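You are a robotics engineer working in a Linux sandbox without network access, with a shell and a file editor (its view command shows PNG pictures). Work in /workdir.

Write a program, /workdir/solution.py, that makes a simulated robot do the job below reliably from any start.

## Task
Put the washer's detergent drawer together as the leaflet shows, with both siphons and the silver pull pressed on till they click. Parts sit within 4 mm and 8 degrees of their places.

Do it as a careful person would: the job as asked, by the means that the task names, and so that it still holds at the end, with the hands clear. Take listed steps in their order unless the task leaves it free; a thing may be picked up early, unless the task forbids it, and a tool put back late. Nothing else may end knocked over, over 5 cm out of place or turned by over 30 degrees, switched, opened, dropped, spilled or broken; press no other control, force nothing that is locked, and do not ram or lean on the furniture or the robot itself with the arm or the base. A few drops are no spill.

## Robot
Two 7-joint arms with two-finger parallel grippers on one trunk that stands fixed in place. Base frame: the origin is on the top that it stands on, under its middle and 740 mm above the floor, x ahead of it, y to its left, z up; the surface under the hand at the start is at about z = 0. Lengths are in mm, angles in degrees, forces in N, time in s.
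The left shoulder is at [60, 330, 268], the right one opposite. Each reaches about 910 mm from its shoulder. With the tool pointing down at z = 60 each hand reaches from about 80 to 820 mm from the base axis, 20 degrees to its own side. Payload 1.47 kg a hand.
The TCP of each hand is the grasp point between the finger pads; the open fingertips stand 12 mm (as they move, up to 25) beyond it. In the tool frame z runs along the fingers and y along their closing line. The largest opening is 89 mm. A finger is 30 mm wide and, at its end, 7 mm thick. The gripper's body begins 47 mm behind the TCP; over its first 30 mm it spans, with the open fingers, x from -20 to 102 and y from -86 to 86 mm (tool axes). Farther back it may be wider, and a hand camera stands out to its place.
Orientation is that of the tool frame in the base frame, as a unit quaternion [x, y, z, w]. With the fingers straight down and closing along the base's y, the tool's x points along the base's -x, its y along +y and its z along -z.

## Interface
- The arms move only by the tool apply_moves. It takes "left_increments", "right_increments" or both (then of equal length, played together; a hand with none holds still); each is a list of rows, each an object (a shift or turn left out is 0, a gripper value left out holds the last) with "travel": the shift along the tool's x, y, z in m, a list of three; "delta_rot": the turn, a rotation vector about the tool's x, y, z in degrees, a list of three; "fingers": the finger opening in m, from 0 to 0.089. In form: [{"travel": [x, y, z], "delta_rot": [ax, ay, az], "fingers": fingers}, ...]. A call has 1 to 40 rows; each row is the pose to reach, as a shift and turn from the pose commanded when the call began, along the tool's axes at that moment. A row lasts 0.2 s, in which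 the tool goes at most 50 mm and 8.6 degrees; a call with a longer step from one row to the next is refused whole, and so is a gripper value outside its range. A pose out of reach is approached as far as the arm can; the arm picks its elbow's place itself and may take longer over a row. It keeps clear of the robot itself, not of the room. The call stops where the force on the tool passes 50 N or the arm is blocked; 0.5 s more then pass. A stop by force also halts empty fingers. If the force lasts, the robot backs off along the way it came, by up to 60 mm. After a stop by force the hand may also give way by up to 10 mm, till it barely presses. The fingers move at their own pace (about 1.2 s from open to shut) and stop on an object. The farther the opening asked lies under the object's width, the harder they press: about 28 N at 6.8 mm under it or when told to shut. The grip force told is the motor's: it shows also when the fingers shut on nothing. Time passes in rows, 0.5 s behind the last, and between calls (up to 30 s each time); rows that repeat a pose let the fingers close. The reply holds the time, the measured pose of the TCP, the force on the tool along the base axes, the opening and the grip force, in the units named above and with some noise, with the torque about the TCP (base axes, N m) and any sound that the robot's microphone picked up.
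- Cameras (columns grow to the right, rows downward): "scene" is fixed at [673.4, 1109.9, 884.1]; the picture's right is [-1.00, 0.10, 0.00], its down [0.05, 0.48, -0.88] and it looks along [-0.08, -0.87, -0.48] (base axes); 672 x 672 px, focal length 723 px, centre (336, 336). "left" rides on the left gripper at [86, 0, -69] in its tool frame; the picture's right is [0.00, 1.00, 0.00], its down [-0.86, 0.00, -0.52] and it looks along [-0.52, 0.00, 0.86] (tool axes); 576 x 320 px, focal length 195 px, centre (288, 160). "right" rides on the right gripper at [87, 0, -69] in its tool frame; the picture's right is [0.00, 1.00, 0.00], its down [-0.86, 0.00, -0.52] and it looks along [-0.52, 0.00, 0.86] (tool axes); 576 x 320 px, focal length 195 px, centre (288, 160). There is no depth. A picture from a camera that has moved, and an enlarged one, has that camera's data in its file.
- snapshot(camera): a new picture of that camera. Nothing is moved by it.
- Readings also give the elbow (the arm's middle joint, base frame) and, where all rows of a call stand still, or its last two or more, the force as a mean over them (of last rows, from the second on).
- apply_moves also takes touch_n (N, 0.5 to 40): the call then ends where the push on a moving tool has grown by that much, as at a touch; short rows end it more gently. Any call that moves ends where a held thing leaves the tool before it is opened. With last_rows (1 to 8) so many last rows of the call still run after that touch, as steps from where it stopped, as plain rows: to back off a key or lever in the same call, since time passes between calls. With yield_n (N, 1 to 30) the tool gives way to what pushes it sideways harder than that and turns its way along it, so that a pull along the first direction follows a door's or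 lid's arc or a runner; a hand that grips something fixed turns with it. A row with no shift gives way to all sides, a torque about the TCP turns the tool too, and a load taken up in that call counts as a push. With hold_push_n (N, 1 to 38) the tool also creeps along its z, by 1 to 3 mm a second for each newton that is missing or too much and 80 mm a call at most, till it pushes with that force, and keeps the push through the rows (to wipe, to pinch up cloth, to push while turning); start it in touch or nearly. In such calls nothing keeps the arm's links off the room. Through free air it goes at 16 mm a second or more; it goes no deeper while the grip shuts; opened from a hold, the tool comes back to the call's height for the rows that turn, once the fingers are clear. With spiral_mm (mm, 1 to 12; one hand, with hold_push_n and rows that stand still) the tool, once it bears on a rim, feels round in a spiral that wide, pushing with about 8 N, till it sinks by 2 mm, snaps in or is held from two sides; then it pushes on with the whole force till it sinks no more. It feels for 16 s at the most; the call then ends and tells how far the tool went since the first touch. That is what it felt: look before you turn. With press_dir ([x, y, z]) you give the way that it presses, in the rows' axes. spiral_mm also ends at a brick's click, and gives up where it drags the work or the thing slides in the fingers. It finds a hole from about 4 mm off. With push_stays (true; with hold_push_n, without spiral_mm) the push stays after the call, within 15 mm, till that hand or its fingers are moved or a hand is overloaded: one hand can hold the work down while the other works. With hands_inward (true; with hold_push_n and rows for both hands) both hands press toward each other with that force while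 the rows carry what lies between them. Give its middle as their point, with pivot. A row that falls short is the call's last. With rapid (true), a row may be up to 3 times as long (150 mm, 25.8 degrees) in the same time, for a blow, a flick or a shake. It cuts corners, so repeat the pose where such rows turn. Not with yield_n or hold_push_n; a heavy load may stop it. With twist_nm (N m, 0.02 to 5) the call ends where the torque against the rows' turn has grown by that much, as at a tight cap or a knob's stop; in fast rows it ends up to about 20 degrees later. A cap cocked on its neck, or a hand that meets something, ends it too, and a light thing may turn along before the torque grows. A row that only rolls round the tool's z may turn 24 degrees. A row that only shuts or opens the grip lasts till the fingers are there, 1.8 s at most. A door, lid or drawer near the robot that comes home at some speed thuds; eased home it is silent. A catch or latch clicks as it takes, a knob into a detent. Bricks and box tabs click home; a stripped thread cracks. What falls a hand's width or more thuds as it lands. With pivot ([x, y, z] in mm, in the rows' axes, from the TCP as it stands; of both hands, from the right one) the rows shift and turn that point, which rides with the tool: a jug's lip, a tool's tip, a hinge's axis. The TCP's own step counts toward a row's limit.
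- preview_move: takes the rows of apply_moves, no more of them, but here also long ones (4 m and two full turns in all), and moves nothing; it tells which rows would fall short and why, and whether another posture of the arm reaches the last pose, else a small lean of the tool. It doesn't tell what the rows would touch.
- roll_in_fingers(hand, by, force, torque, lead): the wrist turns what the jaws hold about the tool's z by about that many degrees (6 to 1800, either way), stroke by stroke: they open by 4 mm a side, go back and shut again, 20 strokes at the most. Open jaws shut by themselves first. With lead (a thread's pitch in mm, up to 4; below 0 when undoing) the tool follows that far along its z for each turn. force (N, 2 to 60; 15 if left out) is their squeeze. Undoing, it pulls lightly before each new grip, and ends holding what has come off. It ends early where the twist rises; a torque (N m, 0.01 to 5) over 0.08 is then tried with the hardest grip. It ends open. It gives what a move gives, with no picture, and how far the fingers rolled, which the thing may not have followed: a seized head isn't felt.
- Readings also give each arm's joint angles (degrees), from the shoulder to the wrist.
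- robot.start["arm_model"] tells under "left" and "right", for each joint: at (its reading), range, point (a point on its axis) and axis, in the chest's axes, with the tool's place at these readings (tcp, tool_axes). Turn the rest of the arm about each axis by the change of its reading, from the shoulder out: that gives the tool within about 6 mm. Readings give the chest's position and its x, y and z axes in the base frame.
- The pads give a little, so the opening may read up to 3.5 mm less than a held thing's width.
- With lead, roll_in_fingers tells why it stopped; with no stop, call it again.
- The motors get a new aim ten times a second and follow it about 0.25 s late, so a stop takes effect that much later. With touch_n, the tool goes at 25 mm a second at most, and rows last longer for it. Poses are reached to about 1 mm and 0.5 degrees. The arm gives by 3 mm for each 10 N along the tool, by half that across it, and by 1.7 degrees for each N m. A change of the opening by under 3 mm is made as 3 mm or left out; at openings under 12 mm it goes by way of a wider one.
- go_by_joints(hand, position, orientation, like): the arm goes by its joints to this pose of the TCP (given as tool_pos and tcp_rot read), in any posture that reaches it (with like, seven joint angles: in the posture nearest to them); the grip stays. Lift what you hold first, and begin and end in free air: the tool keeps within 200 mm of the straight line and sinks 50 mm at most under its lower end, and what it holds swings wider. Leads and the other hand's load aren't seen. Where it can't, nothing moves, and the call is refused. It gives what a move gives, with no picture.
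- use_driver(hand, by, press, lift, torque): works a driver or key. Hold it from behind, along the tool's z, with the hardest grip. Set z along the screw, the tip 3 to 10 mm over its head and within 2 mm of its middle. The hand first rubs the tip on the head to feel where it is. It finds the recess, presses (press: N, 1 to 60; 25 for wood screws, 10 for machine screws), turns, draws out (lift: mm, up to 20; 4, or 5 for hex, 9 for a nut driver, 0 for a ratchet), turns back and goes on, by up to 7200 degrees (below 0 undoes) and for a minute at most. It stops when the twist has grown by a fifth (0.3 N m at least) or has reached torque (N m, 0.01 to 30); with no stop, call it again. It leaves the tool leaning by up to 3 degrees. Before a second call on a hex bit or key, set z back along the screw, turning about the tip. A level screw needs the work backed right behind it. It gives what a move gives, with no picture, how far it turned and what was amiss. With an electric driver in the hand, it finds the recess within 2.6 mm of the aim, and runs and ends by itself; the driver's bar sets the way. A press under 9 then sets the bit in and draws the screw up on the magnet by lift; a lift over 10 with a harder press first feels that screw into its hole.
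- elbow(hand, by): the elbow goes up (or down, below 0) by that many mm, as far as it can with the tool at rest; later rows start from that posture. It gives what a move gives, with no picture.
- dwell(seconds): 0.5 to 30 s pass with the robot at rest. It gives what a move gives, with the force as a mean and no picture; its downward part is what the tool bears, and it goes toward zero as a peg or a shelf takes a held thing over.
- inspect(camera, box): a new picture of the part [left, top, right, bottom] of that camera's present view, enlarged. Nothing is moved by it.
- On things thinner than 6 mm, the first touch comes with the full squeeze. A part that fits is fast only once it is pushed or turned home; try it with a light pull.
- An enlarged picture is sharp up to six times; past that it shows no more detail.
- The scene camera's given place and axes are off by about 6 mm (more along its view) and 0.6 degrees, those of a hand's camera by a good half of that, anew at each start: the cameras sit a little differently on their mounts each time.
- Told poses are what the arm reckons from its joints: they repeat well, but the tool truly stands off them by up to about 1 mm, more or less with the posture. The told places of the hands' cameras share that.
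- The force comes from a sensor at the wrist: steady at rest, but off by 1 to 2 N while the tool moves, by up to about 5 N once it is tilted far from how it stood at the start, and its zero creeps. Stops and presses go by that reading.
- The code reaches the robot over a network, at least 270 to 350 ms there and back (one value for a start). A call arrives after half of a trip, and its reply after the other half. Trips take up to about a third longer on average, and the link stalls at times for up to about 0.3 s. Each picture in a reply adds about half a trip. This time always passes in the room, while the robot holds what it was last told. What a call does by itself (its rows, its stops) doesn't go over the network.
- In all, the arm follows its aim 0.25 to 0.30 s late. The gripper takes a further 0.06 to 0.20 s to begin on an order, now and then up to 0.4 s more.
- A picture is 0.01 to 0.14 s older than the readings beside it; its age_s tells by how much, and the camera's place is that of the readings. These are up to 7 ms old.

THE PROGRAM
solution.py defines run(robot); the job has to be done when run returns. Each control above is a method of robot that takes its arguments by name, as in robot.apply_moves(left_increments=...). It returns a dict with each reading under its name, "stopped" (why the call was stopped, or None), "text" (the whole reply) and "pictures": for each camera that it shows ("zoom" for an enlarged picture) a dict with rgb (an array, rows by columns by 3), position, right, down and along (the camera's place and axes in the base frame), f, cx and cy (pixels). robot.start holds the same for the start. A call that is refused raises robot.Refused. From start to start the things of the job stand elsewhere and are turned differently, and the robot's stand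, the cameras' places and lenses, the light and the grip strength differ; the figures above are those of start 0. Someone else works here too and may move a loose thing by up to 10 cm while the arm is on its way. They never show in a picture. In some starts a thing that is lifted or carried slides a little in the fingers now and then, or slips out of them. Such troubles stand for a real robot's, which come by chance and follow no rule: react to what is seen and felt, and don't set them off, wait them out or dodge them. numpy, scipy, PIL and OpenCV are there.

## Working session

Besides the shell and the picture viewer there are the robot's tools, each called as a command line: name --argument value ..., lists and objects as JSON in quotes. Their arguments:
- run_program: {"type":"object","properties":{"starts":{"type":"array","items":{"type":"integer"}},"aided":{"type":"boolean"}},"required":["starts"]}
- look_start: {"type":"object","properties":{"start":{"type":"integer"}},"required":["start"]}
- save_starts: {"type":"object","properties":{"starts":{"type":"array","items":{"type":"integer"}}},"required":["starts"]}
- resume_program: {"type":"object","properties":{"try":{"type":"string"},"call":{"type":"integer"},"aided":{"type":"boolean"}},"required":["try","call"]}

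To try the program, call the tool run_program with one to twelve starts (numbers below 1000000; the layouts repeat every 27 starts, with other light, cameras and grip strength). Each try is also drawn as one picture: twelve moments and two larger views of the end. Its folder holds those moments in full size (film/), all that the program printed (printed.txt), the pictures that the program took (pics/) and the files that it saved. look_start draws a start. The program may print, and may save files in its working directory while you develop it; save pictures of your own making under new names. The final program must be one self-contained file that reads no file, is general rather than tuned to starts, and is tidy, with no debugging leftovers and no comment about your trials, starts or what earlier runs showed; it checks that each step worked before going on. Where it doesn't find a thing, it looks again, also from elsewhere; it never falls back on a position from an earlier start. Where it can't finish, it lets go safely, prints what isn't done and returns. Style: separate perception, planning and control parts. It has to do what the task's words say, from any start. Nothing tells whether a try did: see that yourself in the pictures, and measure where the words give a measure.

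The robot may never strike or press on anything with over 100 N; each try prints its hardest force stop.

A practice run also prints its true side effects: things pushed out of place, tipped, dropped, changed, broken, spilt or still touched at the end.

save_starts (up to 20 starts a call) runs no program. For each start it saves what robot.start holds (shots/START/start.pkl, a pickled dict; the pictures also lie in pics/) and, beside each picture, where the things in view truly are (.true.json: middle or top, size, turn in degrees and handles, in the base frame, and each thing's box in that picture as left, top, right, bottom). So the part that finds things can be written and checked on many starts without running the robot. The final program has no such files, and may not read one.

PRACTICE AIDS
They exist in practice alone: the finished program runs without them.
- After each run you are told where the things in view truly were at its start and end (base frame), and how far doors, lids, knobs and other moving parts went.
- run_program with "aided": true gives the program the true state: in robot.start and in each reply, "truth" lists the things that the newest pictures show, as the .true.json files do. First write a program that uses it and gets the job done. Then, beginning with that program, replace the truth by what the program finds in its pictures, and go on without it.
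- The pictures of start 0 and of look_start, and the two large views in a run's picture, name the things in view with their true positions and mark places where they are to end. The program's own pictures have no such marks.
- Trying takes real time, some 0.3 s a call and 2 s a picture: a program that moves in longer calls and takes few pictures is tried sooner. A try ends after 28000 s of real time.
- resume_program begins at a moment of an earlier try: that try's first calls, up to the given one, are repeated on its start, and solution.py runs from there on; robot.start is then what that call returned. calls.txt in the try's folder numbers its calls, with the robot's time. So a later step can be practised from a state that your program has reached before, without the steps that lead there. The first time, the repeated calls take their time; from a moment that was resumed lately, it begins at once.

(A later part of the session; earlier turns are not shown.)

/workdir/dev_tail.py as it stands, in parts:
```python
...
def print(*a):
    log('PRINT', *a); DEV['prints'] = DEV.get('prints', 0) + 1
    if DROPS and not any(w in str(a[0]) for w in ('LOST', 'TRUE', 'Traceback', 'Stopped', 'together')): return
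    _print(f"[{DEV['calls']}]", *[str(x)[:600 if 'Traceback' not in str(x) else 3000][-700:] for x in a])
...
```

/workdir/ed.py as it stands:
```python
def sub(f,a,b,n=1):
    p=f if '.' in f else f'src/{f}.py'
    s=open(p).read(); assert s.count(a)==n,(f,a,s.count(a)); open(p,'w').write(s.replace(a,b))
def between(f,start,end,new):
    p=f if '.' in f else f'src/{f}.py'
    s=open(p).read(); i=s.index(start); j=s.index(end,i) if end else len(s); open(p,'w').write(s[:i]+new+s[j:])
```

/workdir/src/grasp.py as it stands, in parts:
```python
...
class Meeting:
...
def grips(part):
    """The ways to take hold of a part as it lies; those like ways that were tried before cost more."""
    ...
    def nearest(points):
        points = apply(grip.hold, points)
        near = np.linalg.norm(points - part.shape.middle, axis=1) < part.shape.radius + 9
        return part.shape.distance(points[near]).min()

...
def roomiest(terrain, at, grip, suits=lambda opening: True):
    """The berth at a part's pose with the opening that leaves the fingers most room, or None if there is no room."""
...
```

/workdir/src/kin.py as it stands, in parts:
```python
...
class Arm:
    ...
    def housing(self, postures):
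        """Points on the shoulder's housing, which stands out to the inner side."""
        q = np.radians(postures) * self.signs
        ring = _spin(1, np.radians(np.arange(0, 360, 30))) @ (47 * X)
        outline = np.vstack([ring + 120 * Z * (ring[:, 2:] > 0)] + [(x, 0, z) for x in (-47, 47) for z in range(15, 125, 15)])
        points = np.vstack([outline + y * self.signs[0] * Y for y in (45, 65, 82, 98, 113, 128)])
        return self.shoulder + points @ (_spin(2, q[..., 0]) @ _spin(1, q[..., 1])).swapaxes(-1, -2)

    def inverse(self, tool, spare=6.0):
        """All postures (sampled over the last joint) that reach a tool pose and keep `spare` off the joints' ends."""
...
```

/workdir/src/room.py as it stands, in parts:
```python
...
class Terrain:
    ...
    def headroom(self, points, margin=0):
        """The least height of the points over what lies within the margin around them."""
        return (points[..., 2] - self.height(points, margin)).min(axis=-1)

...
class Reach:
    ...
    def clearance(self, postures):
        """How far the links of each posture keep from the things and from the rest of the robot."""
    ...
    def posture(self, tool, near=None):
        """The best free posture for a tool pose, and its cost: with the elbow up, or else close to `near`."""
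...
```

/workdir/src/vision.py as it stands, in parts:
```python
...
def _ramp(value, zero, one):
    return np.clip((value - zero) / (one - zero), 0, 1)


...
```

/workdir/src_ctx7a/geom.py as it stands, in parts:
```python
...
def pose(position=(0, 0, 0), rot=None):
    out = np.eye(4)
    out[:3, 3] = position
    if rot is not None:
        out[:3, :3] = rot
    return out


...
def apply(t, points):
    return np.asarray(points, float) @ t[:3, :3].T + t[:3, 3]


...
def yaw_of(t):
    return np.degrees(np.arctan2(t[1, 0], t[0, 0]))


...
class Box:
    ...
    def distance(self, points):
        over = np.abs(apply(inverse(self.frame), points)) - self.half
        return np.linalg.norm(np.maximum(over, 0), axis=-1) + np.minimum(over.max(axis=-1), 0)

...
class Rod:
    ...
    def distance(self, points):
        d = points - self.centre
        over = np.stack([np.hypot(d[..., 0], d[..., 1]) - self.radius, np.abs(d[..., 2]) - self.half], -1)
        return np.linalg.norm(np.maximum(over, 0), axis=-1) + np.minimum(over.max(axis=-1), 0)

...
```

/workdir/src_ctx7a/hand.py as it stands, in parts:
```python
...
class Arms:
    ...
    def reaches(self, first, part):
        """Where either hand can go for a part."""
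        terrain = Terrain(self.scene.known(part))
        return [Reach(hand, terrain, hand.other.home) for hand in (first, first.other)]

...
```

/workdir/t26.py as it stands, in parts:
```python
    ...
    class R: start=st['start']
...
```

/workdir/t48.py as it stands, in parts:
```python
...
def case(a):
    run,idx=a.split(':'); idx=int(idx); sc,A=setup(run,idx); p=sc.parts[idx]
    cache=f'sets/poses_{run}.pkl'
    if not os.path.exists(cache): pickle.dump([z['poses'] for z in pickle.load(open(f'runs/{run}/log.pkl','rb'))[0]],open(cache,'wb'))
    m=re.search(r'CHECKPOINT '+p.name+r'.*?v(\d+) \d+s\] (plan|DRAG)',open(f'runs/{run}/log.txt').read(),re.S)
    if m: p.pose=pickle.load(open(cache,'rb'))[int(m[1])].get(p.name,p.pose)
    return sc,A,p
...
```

```bash
cd /workdir && cat src/kin.py src/room.py; diff src_ctx7a/room.py src/room.py; diff src_ctx7a/kin.py src/kin.py
```

```text
# ======================================================================================================================
# Planning
# ======================================================================================================================
def _spin(axis, angles):
    """Rotation matrices about the y (1) or z (2) axis for an array of angles in radians."""
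    i, j = (axis + 1) % 3, (axis + 2) % 3
    out = np.zeros(np.shape(angles) + (3, 3))
    out[..., axis, axis] = 1
    out[..., i, i] = out[..., j, j] = np.cos(angles)
    out[..., j, i] = np.sin(angles)
    out[..., i, j] = -out[..., j, i]
    return out


class Arm:
    """Kinematics of one arm, whose joints turn about z, y, z, y, z, y, z when it stands straight up."""
    BALL_RADII = np.array([80, 80, 85, 65, 62, 60, 60, 68, 60, 52, 58, 58])

    def __init__(self, model, chest):
        points, axes = np.array(model["point"] + [model["tcp"]]), unit(model["axis"])
        tool = np.array(model["tool_axes"]).T
        for j, reading in enumerate(model["at"]):
            undo = turn(axes[j], -reading)
            points[j + 1:] = (points[j + 1:] - points[j]) @ undo.T + points[j]
            axes[j + 1:], tool = axes[j + 1:] @ undo.T, undo @ tool
        self.signs, self.tool = np.round(axes.sum(axis=1)), np.round(tool)
        self.shoulder = points[0] + chest
        self.upper, self.fore, self.hand = points[3] - points[0], points[4] - points[3], points[7] - points[4]
        self.limits = np.array(model["range"]).T

    def forward(self, postures):
        """Tool poses and the centres of the balls that wrap the links, for an array of postures."""
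        q = np.radians(postures) * self.signs
        r3 = _spin(2, q[..., 0]) @ _spin(1, q[..., 1]) @ _spin(2, q[..., 2])
        r4 = r3 @ _spin(1, q[..., 3])
        r6 = r4 @ _spin(2, q[..., 4]) @ _spin(1, q[..., 5])
        elbow = self.shoulder + r3 @ self.upper
        wrist = elbow + r4 @ self.fore
        tools = np.tile(np.eye(4), q.shape[:-1] + (1, 1))
        tools[..., :3, :3], tools[..., :3, 3] = r6 @ _spin(2, q[..., 6]) @ self.tool, wrist + r6 @ self.hand
        balls = [self.shoulder + (elbow - self.shoulder) * s for s in (0.3, 0.65, 1)]
        balls += [wrist - r4[..., 2] * back for back in (280, 210, 140, 70, 0)]
        balls += [tools[..., :3, 3] - tools[..., :3, 2] * back for back in (260, 205, 140, 85)]
        return tools, np.stack(balls, axis=-2)

    def stops(self, start, end):
        """Postures on the way from one to another, so close together that the robot takes the direct way between them."""
        path = np.linspace(start, end, 21)
        tcp = self.forward(path)[0][:, :3, 3]
        bow = np.linalg.norm(tcp - np.linspace(tcp[0], tcp[-1], 21), axis=1).max()
        if bow < 110 and tcp[:, 2].min() > tcp[[0, -1], 2].min() - 30 and np.abs(end - start).max() < 160:
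            return [end]
        # With the upper arm upright two joints are in line, and the posture that the robot picks is uncertain.
        middle = path[max(range(6, 15), key=lambda k: min(abs(path[k, 1]), 15) - abs(k - 10))]
        return self.stops(start, middle) + self.stops(middle, end)

    def housing(self, postures):
        """Points on the shoulder's housing, which stands out to the inner side."""
        q = np.radians(postures) * self.signs
        ring = _spin(1, np.radians(np.arange(0, 360, 30))) @ (47 * X)
        outline = np.vstack([ring + 120 * Z * (ring[:, 2:] > 0)] + [(x, 0, z) for x in (-47, 47) for z in range(15, 125, 15)])
        points = np.vstack([outline + y * self.signs[0] * Y for y in (45, 65, 82, 98, 113, 128)])
        return self.shoulder + points @ (_spin(2, q[..., 0]) @ _spin(1, q[..., 1])).swapaxes(-1, -2)

    def inverse(self, tool, spare=6.0):
        """All postures (sampled over the last joint) that reach a tool pose and keep `spare` off the joints' ends."""
        q7 = np.radians(np.arange(-174, 175, 3.0))
        r6 = tool[:3, :3] @ self.tool.T @ _spin(2, -q7)
        wrist = tool[:3, 3] - self.shoulder - r6 @ self.hand
        a, b = np.linalg.norm(self.upper), np.linalg.norm(self.fore)
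        found = []
        with np.errstate(invalid="ignore"):
            bend = np.arccos(((wrist ** 2).sum(1) - a * a - b * b) / (2 * a * b))
            q4 = bend + np.arctan2(*self.upper[::2]) - np.arctan2(*self.fore[::2])
            w4 = _spin(1, -q4) @ self.upper + self.fore
            w6 = np.einsum("nji,nj->ni", r6, wrist)
            for branch, flip in itertools.product((-1, 1), repeat=2):
                q6 = branch * np.arccos(w4[:, 2] / np.hypot(w6[:, 0], w6[:, 2])) - np.arctan2(w6[:, 0], w6[:, 2])
                u = np.einsum("nij,nj->ni", _spin(1, q6), w6)
                q5 = np.arctan2(0, w4[:, 0]) - np.arctan2(u[:, 1], u[:, 0])
                r3 = r6 @ _spin(1, -q6) @ _spin(2, -q5) @ _spin(1, -q4)
                q1 = np.arctan2(flip * r3[:, 1, 2], flip * r3[:, 0, 2])
                q3 = np.arctan2(flip * r3[:, 2, 1], -flip * r3[:, 2, 0])
                found.append(np.c_[q1, flip * np.arccos(r3[:, 2, 2]), q3, q4, q5, q6, q7])
            q = (np.degrees(np.vstack(found)) * self.signs + 180) % 360 - 180
            return q[((q > self.limits[0] + spare) & (q < self.limits[1] - spare)).all(axis=1)]


TRAVEL_HEIGHT = 84  # over every part, wherever it may have been put


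class Terrain:
    """A height map of things, which are thereby solid down to the table, and copies of it widened by margins."""
    MARGINS = (0, 1, 2, 3, 5, 8, 12, 18, 26)
    CORNER, SIZE = np.array([-150, -800]), np.array([1200, 1600])

    def __init__(self, things):
        top = np.zeros(self.SIZE, np.float32)
        for thing in things:
            for solid in thing.shape.solids:
                self._draw(top, solid, thing.pose)
        self.maps = {0: top}
        for inner, outer in zip(self.MARGINS, self.MARGINS[1:]):
            disc = cv2.getStructuringElement(cv2.MORPH_ELLIPSE, (2 * (outer - inner) + 1,) * 2)
            self.maps[outer] = cv2.dilate(self.maps[inner], disc)

    def _draw(self, top, solid, at):
        cells = self._cells(apply(at, solid.skin(400.0)))
        low, high = np.maximum(np.min(cells, axis=1) - 2, 0), np.minimum(np.max(cells, axis=1) + 3, self.SIZE)
        x, y = np.ogrid[low[0]:high[0], low[1]:high[1]]
        normals, offsets = solid.planes()
        normals = normals @ at[:3, :3].T
        above, below = np.inf, -np.inf
        for normal, offset in zip(normals, offsets + normals @ at[:3, 3]):
            room = offset - normal[0] * (x + self.CORNER[0]) - normal[1] * (y + self.CORNER[1])
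            if normal[2] >= 0:
                above = np.minimum(above, room / (normal[2] + 1e-9))
            else:
                below = np.maximum(below, room / normal[2])
        patch = top[low[0]:high[0], low[1]:high[1]]
        np.maximum(patch, np.where(above > below, above, 0), out=patch)

    def _cells(self, points):
        return tuple(np.clip((points[..., k] - self.CORNER[k] + 0.5).astype(int), 0, self.SIZE[k] - 1) for k in (0, 1))

    def height(self, points, margin=0):
        return self.maps[margin][self._cells(points)]

    def headroom(self, points, margin=0):
        """The least height of the points over what lies within the margin around them."""
        return (points[..., 2] - self.height(points, margin)).min(axis=-1)

    def leeway(self, points):
        """The widest margin that the points keep sideways, or 0 if they touch something."""
        cells, kept = self._cells(points), 0
        for margin in self.MARGINS[1:6]:
            if (points[:, 2] - self.maps[margin][cells]).min() < 1.5:
                break
            kept = margin
        return kept


class Reach:
    """Where one arm can go among the things, the robot's columns and mast, and the other arm in a given posture."""
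    UNDERSIDE = unit([v for v in itertools.product((-1, 0, 1), (-1, 0, 1), (-1, 0)) if any(v)])

    def __init__(self, hand, terrain, beside):
        self.hand, self.arm, self.terrain, other = hand, hand.arm, terrain, hand.other.arm
        # Till the tall leaflet has been found, the shoulder's housing is kept turned away from the table.
        self.least_turn = -180 if terrain.maps[0].max() > 200 else 20
        columns = [np.r_[arm.shoulder[:2], z] for arm in (self.arm, other) for z in (30, 110, 190, 270)]
        columns += [(-20, 0, z) for z in range(30, 700, 80)]
        tool, balls = other.forward(beside)
        self.balls = np.vstack([columns, balls, apply(tool, [CAMERA[:3, 3], 10 * Z])])
        self.radii = np.r_[np.full(len(columns), 70), Arm.BALL_RADII, 45, 60]

    def clearance(self, postures):
        """How far the links of each posture keep from the things and from the rest of the robot."""
        balls, housing = self.arm.forward(postures)[1], self.arm.housing(postures)
        margins = Terrain.MARGINS[::-1]
        shoulder = np.select([self.terrain.headroom(housing, m) > 8 for m in margins], [2 * m - 10 for m in margins], -10)
        underside = Arm.BALL_RADII[:9, None, None] * self.UNDERSIDE
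        underside[:2, :, 2] *= 0.75  # the upper arm is wider than it is thick
        gaps = np.linalg.norm(balls[:, :, None] - self.balls, axis=-1) - Arm.BALL_RADII[:, None] - self.radii
        gaps[:, :5, :4] = np.inf
        links = self.terrain.headroom(balls[:, :9, None] + underside, 18).min(axis=1)
        return np.min([shoulder, links, gaps.min(axis=(1, 2))], axis=0)

    def off_robot(self, points):
        return (np.linalg.norm(points[..., None, :] - self.balls, axis=-1) > self.radii + 5).all()

    def posture(self, tool, near=None):
        """The best free posture for a tool pose, and its cost: with the elbow up, or else close to `near`."""
        q = self.arm.inverse(tool, 10.0 if near is None else 4.0)
        q = q[(q[:, 0] > self.least_turn) & (np.abs(q[:, 2]) < 95) & (q[:, 3] > 12) & (q[:, 3] < 160)]
        if not len(q) or not self.off_robot(apply(tool, hand_skin(FULL_OPENING)[::12])):
            return None, np.inf
        if near is None:
            balls = self.arm.forward(q)[1]
            line, elbow = unit(balls[:, 7] - self.arm.shoulder), balls[:, 2] - self.arm.shoulder
            side = unit(cross(Z, line))
            swivel = np.degrees(np.arctan2((elbow * side).sum(1), (elbow * cross(line, side)).sum(1)))
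            cost = (swivel / 20) ** 2 + (q[:, 2] / 90) ** 2 + (q[:, 4] / 110) ** 2 + np.abs(q - self.hand.joints).sum(axis=1) / 300
            cost += np.clip([np.abs(q[:, 6]) - 140, 35 - q[:, 3], 30 - q[:, 5]], 0, None).sum(axis=0) / 12
        else:
            cost = np.abs(q - near).max(axis=1) / 20
        best = np.argsort(cost)[:30]
        room = self.clearance(q[best])
        cost = np.where((room > 8) & (cost[best] < 5), cost[best] + (near is None) * _ramp(room, 40, 0) * 3, np.inf)
        return (q[best[cost.argmin()]], cost.min()) if np.isfinite(cost.min()) else (None, np.inf)

    def sweep_clear(self, start, end, skin):
        """Whether the arm, and the points that ride with its tool, pass high and free from one posture to another."""
        path = np.linspace(start, end, int(np.abs(end - start).max() / 2) + 2)
        tools, room = self.arm.forward(path)[0], self.clearance(path)
        points = skin @ tools[:, :3, :3].transpose(0, 2, 1) + tools[:, None, :3, 3]
        return (points[..., 2].min() > TRAVEL_HEIGHT and (self.terrain.headroom(points, 26) > 22).all()
                and (room > min(5, room[0] - 2)).all() and self.off_robot(points[1:, ::8]))

    def route(self, goal, posture, skin, origin=None):
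        """The lowest free way to a tool pose, if any: a pose to rise to, and the postures from there to above the goal."""
        here, joints = origin or (self.hand.tool, self.hand.joints)
        for vias in ([], [self.hand.home]):
            for level in TRAVEL_HEIGHT + np.array([3, 12, 25, 50, 90, 140, 200, 260]):
                risen, over = (shifted(t, max(0, level - apply(t, skin)[:, 2].min()) * Z) for t in (here, goal))
                start, strain = self.posture(risen, joints) if risen[2, 3] > here[2, 3] else (joints, 0)
                end, stretch = self.posture(over, posture)
                stops = [start] + vias + [end]
                if np.isfinite(strain + stretch) and all(self.sweep_clear(a, b, skin) for a, b in zip(stops, stops[1:])):
                    return risen, stops[1:]
        return None


def tool_down(heading, pitch=0.0):
    """The tool pointing down with its camera facing `heading`; a pitch tips the fingers the way that it faces."""
    return turn(Z, heading) @ turn(Y, 180 - pitch)


def plan_view(reach, target, distance, earlier, skin, hiding, variety):
    """A tool pose and posture that show the target from another side than the earlier camera poses did.

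    With a `variety` over 0 the camera is to be turned differently as well; below 0 the wrist is spared.
    """
    here, options = reach.hand.tool @ CAMERA, []
    for heading, pitch in itertools.product(range(0, 360, 30), (-30, -15, 0, 15, 30)):
        rot = tool_down(heading, pitch) @ CAMERA[:3, :3]
        for across, down, extra in itertools.product((-0.6, 0, 0.6), (-0.35, 0), (0, 60, 140)):
            sight = rot @ unit([across, down, 1])
            if sight[2] > -0.66:
                continue
            fresh = min([np.linalg.norm(sight - unit(target - c[:3, 3])) + max(variety, 0) * np.linalg.norm(rot - c[:3, :3])
                         for c in earlier], default=-sight[2])
            score = min(fresh, 0.8 + 3 * max(variety, 0)) + min(variety, 0) * np.linalg.norm(rot - here[:3, :3])
            options.append((score - extra / 250 - abs(pitch) / 400, pose(target - (distance + extra) * sight, rot)))
    for _, camera in sorted(options, key=lambda option: -option[0]):
        tool = camera @ inverse(CAMERA)
        points = apply(tool, skin)
        if points[:, 2].min() > TRAVEL_HEIGHT + 3 and reach.terrain.headroom(points, 26) > 30 and not hiding(camera[:3, 3]):
            posture, cost = reach.posture(tool)
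            if cost < 4:
                yield tool, posture
75c75
<         shoulder = np.select([self.terrain.headroom(housing, m) > 3 for m in margins], [2 * m - 10 for m in margins], -10)
---
>         shoulder = np.select([self.terrain.headroom(housing, m) > 8 for m in margins], [2 * m - 10 for m in margins], -10)
63c63,64
<         points = np.vstack([ring + (0, y * self.signs[0], z) for y in (45, 70, 90, 110, 128) for z in (0, 60, 120)])
---
>         outline = np.vstack([ring + 120 * Z * (ring[:, 2:] > 0)] + [(x, 0, z) for x in (-47, 47) for z in range(15, 125, 15)])
>         points = np.vstack([outline + y * self.signs[0] * Y for y in (45, 65, 82, 98, 113, 128)])
```

```bash
cd /workdir && cat dev_tail.py build.py
```

```text
# ---- development harness (never part of the final program)
import pickle, time, traceback, copy, os
np.set_printoptions(precision=2, suppress=True, linewidth=220)
DEV = dict(calls=0, truth={}, time=0, views=[], t0=time.time())
TN = {'shell': 'detergent drawer shell', 'leaflet': 'detergent drawer leaflet', 'front panel': 'drawer front panel', 'silver pull': 'silver drawer pull'}
def _fmt(a):
    if isinstance(a, (float, np.floating)): return f'{a:.2f}'
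    if isinstance(a, list): return '[' + ' '.join(_fmt(x) for x in a) + ']'
    return ' '.join(str(a).split())
_print = print
def log(*a):
    with open('log.txt', 'a') as f: _print(f"[{DEV['calls']} v{len(DEV['views']) - 1} {DEV['time']:.0f}s]", *map(_fmt, a), file=f)
def print(*a):
    log('PRINT', *a); DEV['prints'] = DEV.get('prints', 0) + 1
    if DROPS and not any(w in str(a[0]) for w in ('LOST', 'TRUE', 'Traceback', 'Stopped', 'together')): return
    _print(f"[{DEV['calls']}]", *[str(x)[:600 if 'Traceback' not in str(x) else 3000][-700:] for x in a])
def verdict():
    T = DEV['truth']; s = T.get('detergent drawer shell')
    if not s: return
    sc = Scene(); R = turn(Z, s['yaw']); sc.shell.pose = pose(s['centre'] - R @ sc.shell.shape.middle, R); out = []
    for p in sc.parts:
        p.pose = p.base.pose @ pose(p.seat); t = T.get(TN.get(p.name, p.name))
        if t:
            d = np.linalg.norm(p.middle - t['centre']); y = abs((t['yaw'] - s['yaw'] + 180 / p.twins) % (360 / p.twins) - 180 / p.twins) * (p.twins < 3)
            out.append((d, max(y, t['tilt']), p.name))
    print('TRUE worst', f"{max(out)[0]:.1f} mm {max(out)[2]}, {max(o[1] for o in out):.0f} deg; off:", [o[2] for o in out if o[0] > 3.5 or o[1] > 7], f'real {time.time() - DEV["t0"]:.0f}s')
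def truth(t, at):
    tr = DEV['truth'].get(TN.get(t.name, t.name))
    if not tr or at is None: return ''
    d = apply(at, t.shape.middle) - tr['centre']
    return f"|T d={np.round(d, 1)} tilt {angle(at[:3, 2], Z):.0f}/{tr['tilt']:.0f} dyaw {(yaw_of(at) - tr['yaw'] + 180 / t.twins) % (360 / t.twins) - 180 / t.twins:.1f}"
def describe(tr):
    g, a, b = tr.grip, tr.taking, tr.leaving
    if not b: return f"{tr.reach.hand.name} PASS cost {tr.cost:.1f} grip {g.cost:.1f} w{g.width:.0f} pick tilt {angle(a.tool[:3, 2], -Z):.0f} open {a.opening} c{a.cost:.1f} skims {g.skims}"
    return (f"{tr.reach.hand.name} to seat cost {tr.cost:.1f} grip {g.cost:.1f} w{g.width:.0f} pick tilt {angle(a.tool[:3, 2], -Z):.0f} camup {a.tool[2, 0] > 0} open {a.opening} c{a.cost:.1f}"
            f" | place tilt {angle(b.tool[:3, 2], -Z):.0f} open {b.opening} drop {b.drop} c{b.cost:.1f}")
class Spy:
    def __init__(s, robot): s._r = robot; s.start = robot.start; s.Refused = robot.Refused; s._see(robot.start)
    def _see(s, r):
        DEV['time'] = r.get('time', DEV['time'])
        for t in r.get('truth') or []: 
            o = DEV['truth'].get(t['name']); DEV['truth'][t['name']] = t
            if o and ('leaflet' in t['name'] or 'board' in t['name'] or 'shell' in t['name']) and np.linalg.norm(np.subtract(o['centre'], t['centre'])) > 3.5: log('SHIFT', t['name'], o['centre'], t['centre'])
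    def __getattr__(s, name):
        def call(**k):
            r = getattr(s._r, name)(**k); s._see(r); DEV['calls'] += 1
            if r.get('stopped') and ('touch_n' not in k or 'changed by as much' not in r['stopped']) and 'spiral_mm' not in k: log('STOPPED', name, r['stopped'])
            tr = DEV['truth'].get('detergent drawer leaflet')
            if tr and 'job' in DEV and 'left_joint angles' in r:
                lf = DEV['job'].scene.leaflet; R = turn(Z, tr['yaw']); inv = inverse(pose(tr['centre'] - R @ lf.shape.middle, R))
                for h in DEV['job'].arms.hands:
                    q = np.array(r[h.name + '_joint angles']); d = lf.shape.distance(apply(inv, h.arm.housing(q))).min()
                    if d < DEV.get('near', 15) - 1: DEV['near'] = d; log('NEAR LEAFLET', name, h.name, d, q)
            for key in r:
                if ('sound' in key or 'heard' in key) and r[key]: log('SOUND', key, r[key])
            return r
        return call
_view_init = View.__init__
def _logged_init(s, picture, hand):
    _view_init(s, picture, hand)
    z = {k: v for k, v in picture.items() if k != 'rgb'}
    z.update(png=cv2.imencode('.png', picture['rgb'])[1], hand=hand.name, tool=hand.tool, width=hand.width, mount=hand.mount, white=hand.white, call=DEV['calls'], truth=dict(DEV['truth']),
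             poses={t.name: t.pose for t in DEV['job'].scene.known()} if 'job' in DEV else {})
    s.index = len(DEV['views']); DEV['views'].append(z)
View.__init__ = _logged_init
def checkpoint(job, tag):
    state = dict(calls=DEV['calls'], things={t.name: (t.pose, getattr(t, 'fitted', False)) for t in job.scene.known()}, start=DEV['start'],
                 hands={h.name: (h.mount, h.white, h.home, h.tool, h.joints, h.width) for h in job.arms.hands})
    pickle.dump(state, open(f'state_{DEV["calls"]}.pkl', 'wb')); log('CHECKPOINT', tag, f'real {time.time() - DEV["t0"]:.0f}s')
_job_init, _fit_part, _prepare, _run = Job.__init__, Job.fit_part, Job.prepare, run
def _init(s, robot): _job_init(s, robot); DEV['job'] = s
def _fit(s, part):
    if part.fitted: return
    if STOP_AT and STOP_AT in part.name: raise Setback('dev stop')
    if DROPS and part.name in DEV.setdefault('lost', []): return
    checkpoint(s, part.name)
    try: _fit_part(s, part)
    except Setback:
        if not DROPS: raise
        DEV['lost'].append(part.name); print('LOST', part.name, DEV['truth'].get(TN.get(part.name, part.name), {}).get('centre'))
        if s.arms.loaded(): s.withdraw()
def _resume(s):
    st = DEV['state']
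    for t in (s.scene.leaflet, *s.scene.boards, s.scene.shell, *s.scene.parts):
        if t.name in st['things']: t.pose, t.fitted = st['things'][t.name]; t.clicked = t.fitted and t.clicks
    for h in s.arms.hands: h.mount, h.white, h.home, h.tool, h.joints, h.width = st['hands'][h.name]
    DEV['calls'] = st['calls']
Job.__init__, Job.fit_part = _init, _fit
_swing, _settle = Hand.swing, Hand.settle
def _due(h, *phases):
    if not DROPS or not h.part or h.part.name in DEV.setdefault('dropped', set()) or not any(d in h.part.name for d in DROPS.split(',')): return False
    return DEV.setdefault('phase', {}).setdefault(h.part.name, DEV['rng'].choice(['lift', 'swing', 'swing', 'swing', 'over', 'near'])) in phases
def _drop(h):
    p = h.part; DEV['dropped'].add(p.name); h.set_fingers(h.width + 12); h.rise(20); h.set_fingers(0)
    log('DROP', p.name, DEV['phase'][p.name], apply(inverse(DEV['job'].scene.shell.pose), p.middle)); raise Setback('dev drop')
def _sw(h, posture, splits=3):
    if _due(h, 'lift'): _drop(h)
    if _due(h, 'swing'): _swing(h, h.joints + DEV['rng'].uniform(0.1, 0.95) * (posture - h.joints)); _drop(h)
    _swing(h, posture, splits)
def _se(h, *a):
    if _due(h, 'over'): _drop(h)
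    _settle(h, *a)
    if _due(h, 'near'): _drop(h)
Hand.swing, Hand.settle = _sw, _se
def run(robot):
    DEV['rng'] = np.random.default_rng(int(abs(robot.start['left_tool_pos'][0]) * 10) + SEED)
    spy = Spy(robot)
    if RESUME:
        DEV['state'] = pickle.loads(__import__('base64').b64decode(RESUME)); spy.start = DEV['state']['start']; Job.prepare = _resume
    DEV['start'] = {k: v for k, v in spy.start.items() if k not in ('text', 'truth', 'pictures')}
    DEV['start']['pictures'] = {n: dict(p, rgb=np.zeros(p['rgb'].shape, bool)[..., :1].astype(np.uint8)) for n, p in spy.start['pictures'].items() if n != 'scene'}
    try: _run(spy)
    except Exception: print(traceback.format_exc())
    verdict(); log('END', f'real {time.time() - DEV["t0"]:.0f}s')
    pickle.dump((DEV['views'], DEV['truth']), open('log.pkl', 'wb'))
"""build.py final | dev [stop_at] [state.pkl]"""
import os,sys,base64,re,zlib
src=''.join(open(f'/workdir/src/{f}.py').read() for f in 'geom parts vision scene kin room grasp hand look job'.split())
if sys.argv[1]=='final':
    src=''.join(l for l in src.splitlines(True) if not l.rstrip().endswith('# dev')).replace(' as e:',':')
else:
    stop=sys.argv[2] if len(sys.argv)>2 and sys.argv[2]!='-' else ''
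    res=base64.b64encode(zlib.compress(open(sys.argv[3],'rb').read())).decode() if len(sys.argv)>3 else ''
    src+=open('/workdir/dev_tail.py').read().replace("pickle.loads(__import__('base64').b64decode(RESUME))","pickle.loads(__import__('zlib').decompress(__import__('base64').b64decode(RESUME)))")+f'STOP_AT={stop!r}\nRESUME={res!r}\nDROPS={os.environ.get("DROPS","")!r}\nSEED={os.environ.get("SEED",0)}\n'
    if os.environ.get('DROPS'): src=src.replace('for _ in range(20):','for _ in range(11):').replace('        for _ in range(3):\n            for part in parts','        for _ in range(1):\n            for part in parts')
compile(src,'solution.py','exec'); open('/workdir/solution.py','w').write(src); print(len(src.splitlines()),'lines')
```

```bash
cd /workdir && export OMP_NUM_THREADS=1 OPENBLAS_NUM_THREADS=1; grep -E 'SHIFT|NEAR' runs/019_start4/log.txt | cut -c1-200; grep -E 'SHIFT|NEAR' runs/021_start14/log.txt | cut -c1-200; cat > t49.py <<'EOF'
import sys
src=open('t48.py').read().split("if __name__=='__main__':\n  for a")[0]
exec(src)
sc,A,p=case(sys.argv[1]); R=A.reaches(A.nearest(p.middle),p)[0]
print(sc.leaflet.pose[:3,3],yaw_of(sc.leaflet.pose),R.arm.shoulder, p.pose[:3,2])
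inv=inverse(sc.leaflet.pose); seen=set()
for g in sorted(grips(p),key=lambda g:g.cost):
    if g.kind in seen: continue
    b=roomiest(R.terrain,p.pose,g,functools.partial(fits,p,g))
    if not b: continue
    seen.add(g.kind)
    q=R.arm.inverse(b.tool,10); q=q[(np.abs(q[:,2])<95)&(q[:,3]>12)]
    if not len(q): continue
    d=np.array([sc.leaflet.shape.distance(apply(inv,h)).min() for h in R.arm.housing(q)]); c=R.clearance(q); k=c.argmax()
    print(g.width,g.pinch.spot,f'{g.cost:.1f}',b.tool[:3,2].round(2),'clear',c[k],'dist',d[k].round(1),d.max().round(1),q[k].round(),R.posture(b.tool)[1])
    if len(seen)>40: break
EOF
python t49.py 019_start4:1
```

```text
[125 v48 280s] NEAR LEAFLET go_by_joints left 7.10 [ 0.4 48.7 -25.4 64.7 19.8 70.5 -143.8]
[147 v58 338s] NEAR LEAFLET apply_moves left 5.74 [ -1.4 49.6 -14.1 73.8 6.1 58.6 -84. ]
[149 v59 341s] NEAR LEAFLET apply_moves left 2.70 [ -2.2 51.9 -13.2 74.7 6.8 55.2 -84.2]
[485 v177 942s] SHIFT detergent drawer leaflet [230.00 2.00 133.00] [232.00 5.00 133.00]
[489 v179 946s] NEAR LEAFLET apply_moves right 11.59 [ 30.3 65.5 6.1 37.1 0.5 73.8 -57. ]
[577 v199 1101s] SHIFT detergent drawer shell [542.00 91.00 24.00] [541.00 91.00 20.00]
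[614 v212 1159s] SHIFT detergent drawer shell [545.00 90.00 25.00] [544.00 90.00 20.00]
[218.3   49.49   0.11] 98.16343805891468 [ 60.  330.  267.9] [ 0.34 -0.94  0.04]
21.200000000000003 (0, 0, 42) 0.0 [ 0.01 -0.03 -1.  ] clear 42.0 dist 156.2 156.2 [ 130. -106.  -67.   72. -111.  104.  -54.] inf
21.200000000000003 (0, 0, 42) 0.0 [ 0.01 -0.03 -1.  ] clear 42.0 dist 156.2 156.2 [ 130. -106.  -67.   72. -111.  104.  126.] inf
21.200000000000003 (0, 0, 42) 0.6 [-0.03  0.09 -1.  ] clear 42.0 dist 156.7 158.4 [ 131.  -96.  -80.   70. -103.  101.  -51.] inf
21.200000000000003 (0, 0, 42) 0.6 [-0.03  0.09 -1.  ] clear 42.0 dist 156.7 158.4 [ 131.  -96.  -80.   70. -103.  101.  129.] inf
21.200000000000003 (0, 0, 42) 1.3 [ 0.06 -0.16 -0.99] clear -4.0 dist 4.2 69.5 [   3.   54.  -28.   76.   38.   59. -105.] inf
21.200000000000003 (0, 0, 42) 1.3 [ 0.06 -0.16 -0.99] clear -4.0 dist 4.2 69.5 [  3.  54. -28.  76.  38.  59.  75.] inf
21.200000000000003 (0, 0, 42) 1.9 [-0.08  0.21 -0.97] clear 42.0 dist 159.3 159.7 [ 136.  -98.  -75.   68. -114.  108.  -51.] inf
21.200000000000003 (0, 0, 42) 1.9 [-0.08  0.21 -0.97] clear 42.0 dist 159.3 159.7 [ 136.  -98.  -75.   68. -114.  108.  129.] inf
21.200000000000003 (0, 0, 42) 2.0 [ 0.1  -0.28 -0.96] clear 42.0 dist 150.3 151.4 [121. -97. -83.  73. -84.  85. -57.] inf
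21.200000000000003 (0, 0, 42) 2.0 [ 0.1  -0.28 -0.96] clear 42.0 dist 150.3 151.4 [121. -97. -83.  73. -84.  85. 123.] inf
21.200000000000003 (0, 0, 42) 2.1 [-0.12  0.33 -0.94] clear 42.0 dist 159.3 159.7 [ 140.  -87.  -93.   63. -101.  103.  -48.] inf
21.200000000000003 (0, 0, 42) 2.1 [-0.12  0.33 -0.94] clear 42.0 dist 159.3 159.7 [ 140.  -87.  -93.   63. -101.  103.  132.] inf
17.6 (0, 0, 21) 3.2 [ 0.01 -0.03 -1.  ] clear 42.0 dist 153.5 153.5 [ 126.  -99.  -77.   72. -101.   98.  -54.] inf
17.6 (0, 0, 21) 3.2 [ 0.01 -0.03 -1.  ] clear 42.0 dist 153.5 153.5 [ 126.  -99.  -77.   72. -101.   98.  126.] inf
17.6 (0, 0, 9) 3.2 [ 0.01 -0.03 -1.  ] clear 0.0 dist 5.9 68.3 [   5.   54.  -30.   76.   32.   58. -102.] inf
17.6 (0, 0, 9) 3.2 [ 0.01 -0.03 -1.  ] clear 0.0 dist 5.9 68.3 [  5.  54. -30.  76.  32.  58.  78.] inf
17.6 (0, 0, 21) 3.2 [-0.03  0.09 -1.  ] clear 42.0 dist 156.9 156.9 [ 131. -104.  -69.   71. -115.  108.  -54.] inf
17.6 (0, 0, 21) 3.2 [-0.03  0.09 -1.  ] clear 42.0 dist 156.9 156.9 [ 131. -104.  -69.   71. -115.  108.  126.] inf
17.6 (0, 0, 9) 3.2 [-0.03  0.09 -1.  ] clear 42.0 dist 155.5 155.5 [ 129. -101.  -73.   72. -111.  106.  -54.] inf
17.6 (0, 0, 9) 3.2 [-0.03  0.09 -1.  ] clear 42.0 dist 155.5 155.5 [ 129. -101.  -73.   72. -111.  106.  126.] inf
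21.200000000000003 (0, 0, 42) 3.4 [-0.23  0.64 -0.73] clear 9.1317199352942 dist 152.3 152.4 [ 158.  -95.  -84.   48. -131.  119.  126.] inf
21.200000000000003 (0, 0, 42) 3.5 [ 0.14 -0.39 -0.91] clear -10.0 dist 2.4 80.1 [-62.  89.  84.  74. -65.  73. -63.] inf
21.200000000000003 (0, 0, 42) 3.5 [ 0.14 -0.39 -0.91] clear -10.0 dist 2.4 80.1 [-62.  89.  84.  74. -65.  73. 117.] inf
21.200000000000003 (0, 0, 42) 3.6 [-0.16  0.44 -0.88] clear 42.0 dist 158.7 158.9 [ 146.  -96.  -79.   60. -122.  115.  -51.] inf
21.200000000000003 (0, 0, 42) 3.6 [-0.16  0.44 -0.88] clear 42.0 dist 158.7 158.9 [ 146.  -96.  -79.   60. -122.  115.  129.] inf
21.200000000000003 (0, 0, 42) 3.7 [ 0.25 -0.69 -0.68] clear 42.0 dist 144.3 144.3 [ 113. -102.  -88.   70.  -57.   72.  -75.] inf
21.200000000000003 (0, 0, 42) 3.8 [ 0.18 -0.5  -0.85] clear 42.0 dist 146.2 146.2 [115. -96. -89.  73. -67.  74. -66.] inf
21.200000000000003 (0, 0, 42) 3.8 [ 0.18 -0.5  -0.85] clear 42.0 dist 146.2 146.2 [115. -96. -89.  73. -67.  74. 114.] inf
17.6 (0, 0, 9) 3.8 [ 0.06 -0.16 -0.99] clear 42.0 dist 149.8 151.1 [120. -89. -91.  73. -81.  84. -57.] inf
17.6 (0, 0, 9) 3.8 [ 0.06 -0.16 -0.99] clear 42.0 dist 149.8 151.1 [120. -89. -91.  73. -81.  84. 123.] inf
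17.6 (0, 0, 21) 3.9 [-0.08  0.21 -0.97] clear 42.0 dist 157.7 158.8 [ 133.  -95.  -81.   69. -108.  105.  -51.] inf
17.6 (0, 0, 21) 3.9 [-0.08  0.21 -0.97] clear 42.0 dist 157.7 158.8 [ 133.  -95.  -81.   69. -108.  105.  129.] inf
21.200000000000003 (0, 0, 42) 4.0 [-0.26  0.72 -0.64] clear -10.0 dist 2.8 70.8 [ -4.  80.  27.  33. -70. 100. 126.] inf
21.200000000000003 (0, 0, 42) 4.0 [-0.2   0.54 -0.82] clear 42.0 dist 156.0 156.3 [ 152.  -93.  -86.   53. -121.  116.  -51.] inf
21.200000000000003 (0, 0, 42) 4.0 [-0.2   0.54 -0.82] clear 42.0 dist 156.0 156.3 [ 152.  -93.  -86.   53. -121.  116.  129.] inf
21.200000000000003 (0, 0, 42) 4.3 [ 0.28 -0.77 -0.58] clear 42.0 dist 143.8 143.8 [ 112. -103.  -89.   68.  -49.   71.  -81.] inf
21.200000000000003 (0, 0, 42) 4.4 [ 0.22 -0.6  -0.77] clear 42.0 dist 145.3 145.3 [ 114. -102.  -84.   72.  -67.   76.  -69.] inf
21.200000000000003 (0, 0, 42) 4.4 [ 0.22 -0.6  -0.77] clear 42.0 dist 145.3 145.3 [ 114. -102.  -84.   72.  -67.   76.  111.] inf
17.6 (0, 0, 21) 4.5 [ 0.06 -0.16 -0.99] clear 42.0 dist 152.2 152.2 [ 124. -106.  -69.   73. -103.  100.  -57.] inf
17.6 (0, 0, 21) 4.5 [ 0.06 -0.16 -0.99] clear 42.0 dist 152.2 152.2 [ 124. -106.  -69.   73. -103.  100.  123.] inf
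17.6 (0, 0, 9) 4.5 [-0.08  0.21 -0.97] clear 42.0 dist 157.2 158.4 [ 132.  -93.  -83.   69. -105.  103.  -51.] inf
```

```bash
cd /workdir && cat > /tmp/e.py <<'EOF'
exec(open('ed.py').read())
sub('src/room.py','''        shoulder = np.select([self.terrain.headroom(housing, m) > 8 for m in margins], [2 * m - 10 for m in margins], -10)
''','''        margin = np.select([self.terrain.headroom(housing, m) > 8 for m in margins], margins, -20)
''')
sub('src/room.py','''        return np.min([shoulder, links, gaps.min(axis=(1, 2))], axis=0)
''','''        return np.min([np.maximum(2 * margin - 10, margin / 2), links, gaps.min(axis=(1, 2))], axis=0)
''')
sub('src/room.py','''        cost = np.where((room > 8) & (cost[best] < 5), cost[best] + (near is None) * _ramp(room, 40, 0) * 3, np.inf)
''','''        cramp = 3 * _ramp(room, 40, 0) + 12 * _ramp(room, 9, 0) if near is None else 0
        cost = np.where((room >= 1) & (cost[best] < 5), cost[best] + cramp, np.inf)
''')
EOF
python /tmp/e.py; export OMP_NUM_THREADS=1 OPENBLAS_NUM_THREADS=1;  (timeout 1500 python t47.py src 0 > /tmp/a0.txt 2>&1 &) ; timeout 560 python t47.py src 1 > /tmp/a1.txt 2>&1; sleep 5; cat /tmp/a0.txt /tmp/a1.txt
```

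```text
 0 l12       lP16(25s) l3        l3        r3        r5        l6        l3        r3        r5       
 4 l12       lP27(30s) l3        l3        r4        r3        l3        l4        l9        l11      
 6 l12       l13       l6        l4        r3        r3        r7        l6        r3        rP20(68s)
 8 l14       lP14(21s) lP21(26s) l3        r3        r3        l10       l4        r3        r4       
10 lP15(22s) l13       lP21(28s) l3        r5        r3        l6        l3        l6        l12      
12 l12       l13       l4        l3        r3        r3        l5        l3        r6        r6       
14 l13       l10       l4        l3        r3        r3        l6        l3        r6        r7       
 2 l11       l13       lP20(21s) l3        r3        r3        l7        l3        r6        rP15(12s)
 5 l13       l14       l3        l3        r3        r3        l3        l3        r3        r4       
 7 lP14      lP14(32s) l3        l3        r3        r3        l3        l3        r4        r6       
 9 lP13      l12       lP19(36s) l3        r4        r4        l5        l3        r6        r7       
11 l13       lP13      l3        l3        r3        r3        l3        l4        r3        r5       
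13 l13       l12       lP17      l3        r4        r3        l3        l3        r5        r6       
16 l10       l11       l20(32s)  l3        r4        r8        l3        l3        r3        r4       
19 lP15(15s) lP14(19s) l3        l3        r3        r3        l3        l4        l6        rP16(25s)
24 l10       l13       l3        l3        r3        r4        l3        l4        r4        NONE     
```

```bash
cd /workdir && cat > /tmp/e.py <<'EOF'
exec(open('ed.py').read())
sub('src/room.py','''        q = self.arm.inverse(tool, 10.0 if near is None else 4.0)
        q = q[(q[:, 0] > self.least_turn) & (np.abs(q[:, 2]) < 95) & (q[:, 3] > 12) & (q[:, 3] < 160)]
''','''        spare, twist = (10, 95) if near is None else (4, max(95, abs(near[2]) + 15))
        q = self.arm.inverse(tool, spare)
        q = q[(q[:, 0] > self.least_turn) & (np.abs(q[:, 2]) < twist) & (q[:, 3] > 12) & (q[:, 3] < 160)]
''')
EOF
python /tmp/e.py; sleep 45; cat /tmp/a0.txt | tail -4; python build.py dev; cp -r src src_ctx8a
```

```text
10 lP15(22s) l13       lP21(28s) l3        r5        r3        l6        l3        l6        l12      
12 l12       l13       l4        l3        r3        r3        l5        l3        r6        r6       
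14 l13       l10       l4        l3        r3        r3        l6        l3        r6        r7       
17 l11       lP14      l3        l3        r3        r3        l3        l3        l6        rP25(19s)
2474 lines
```

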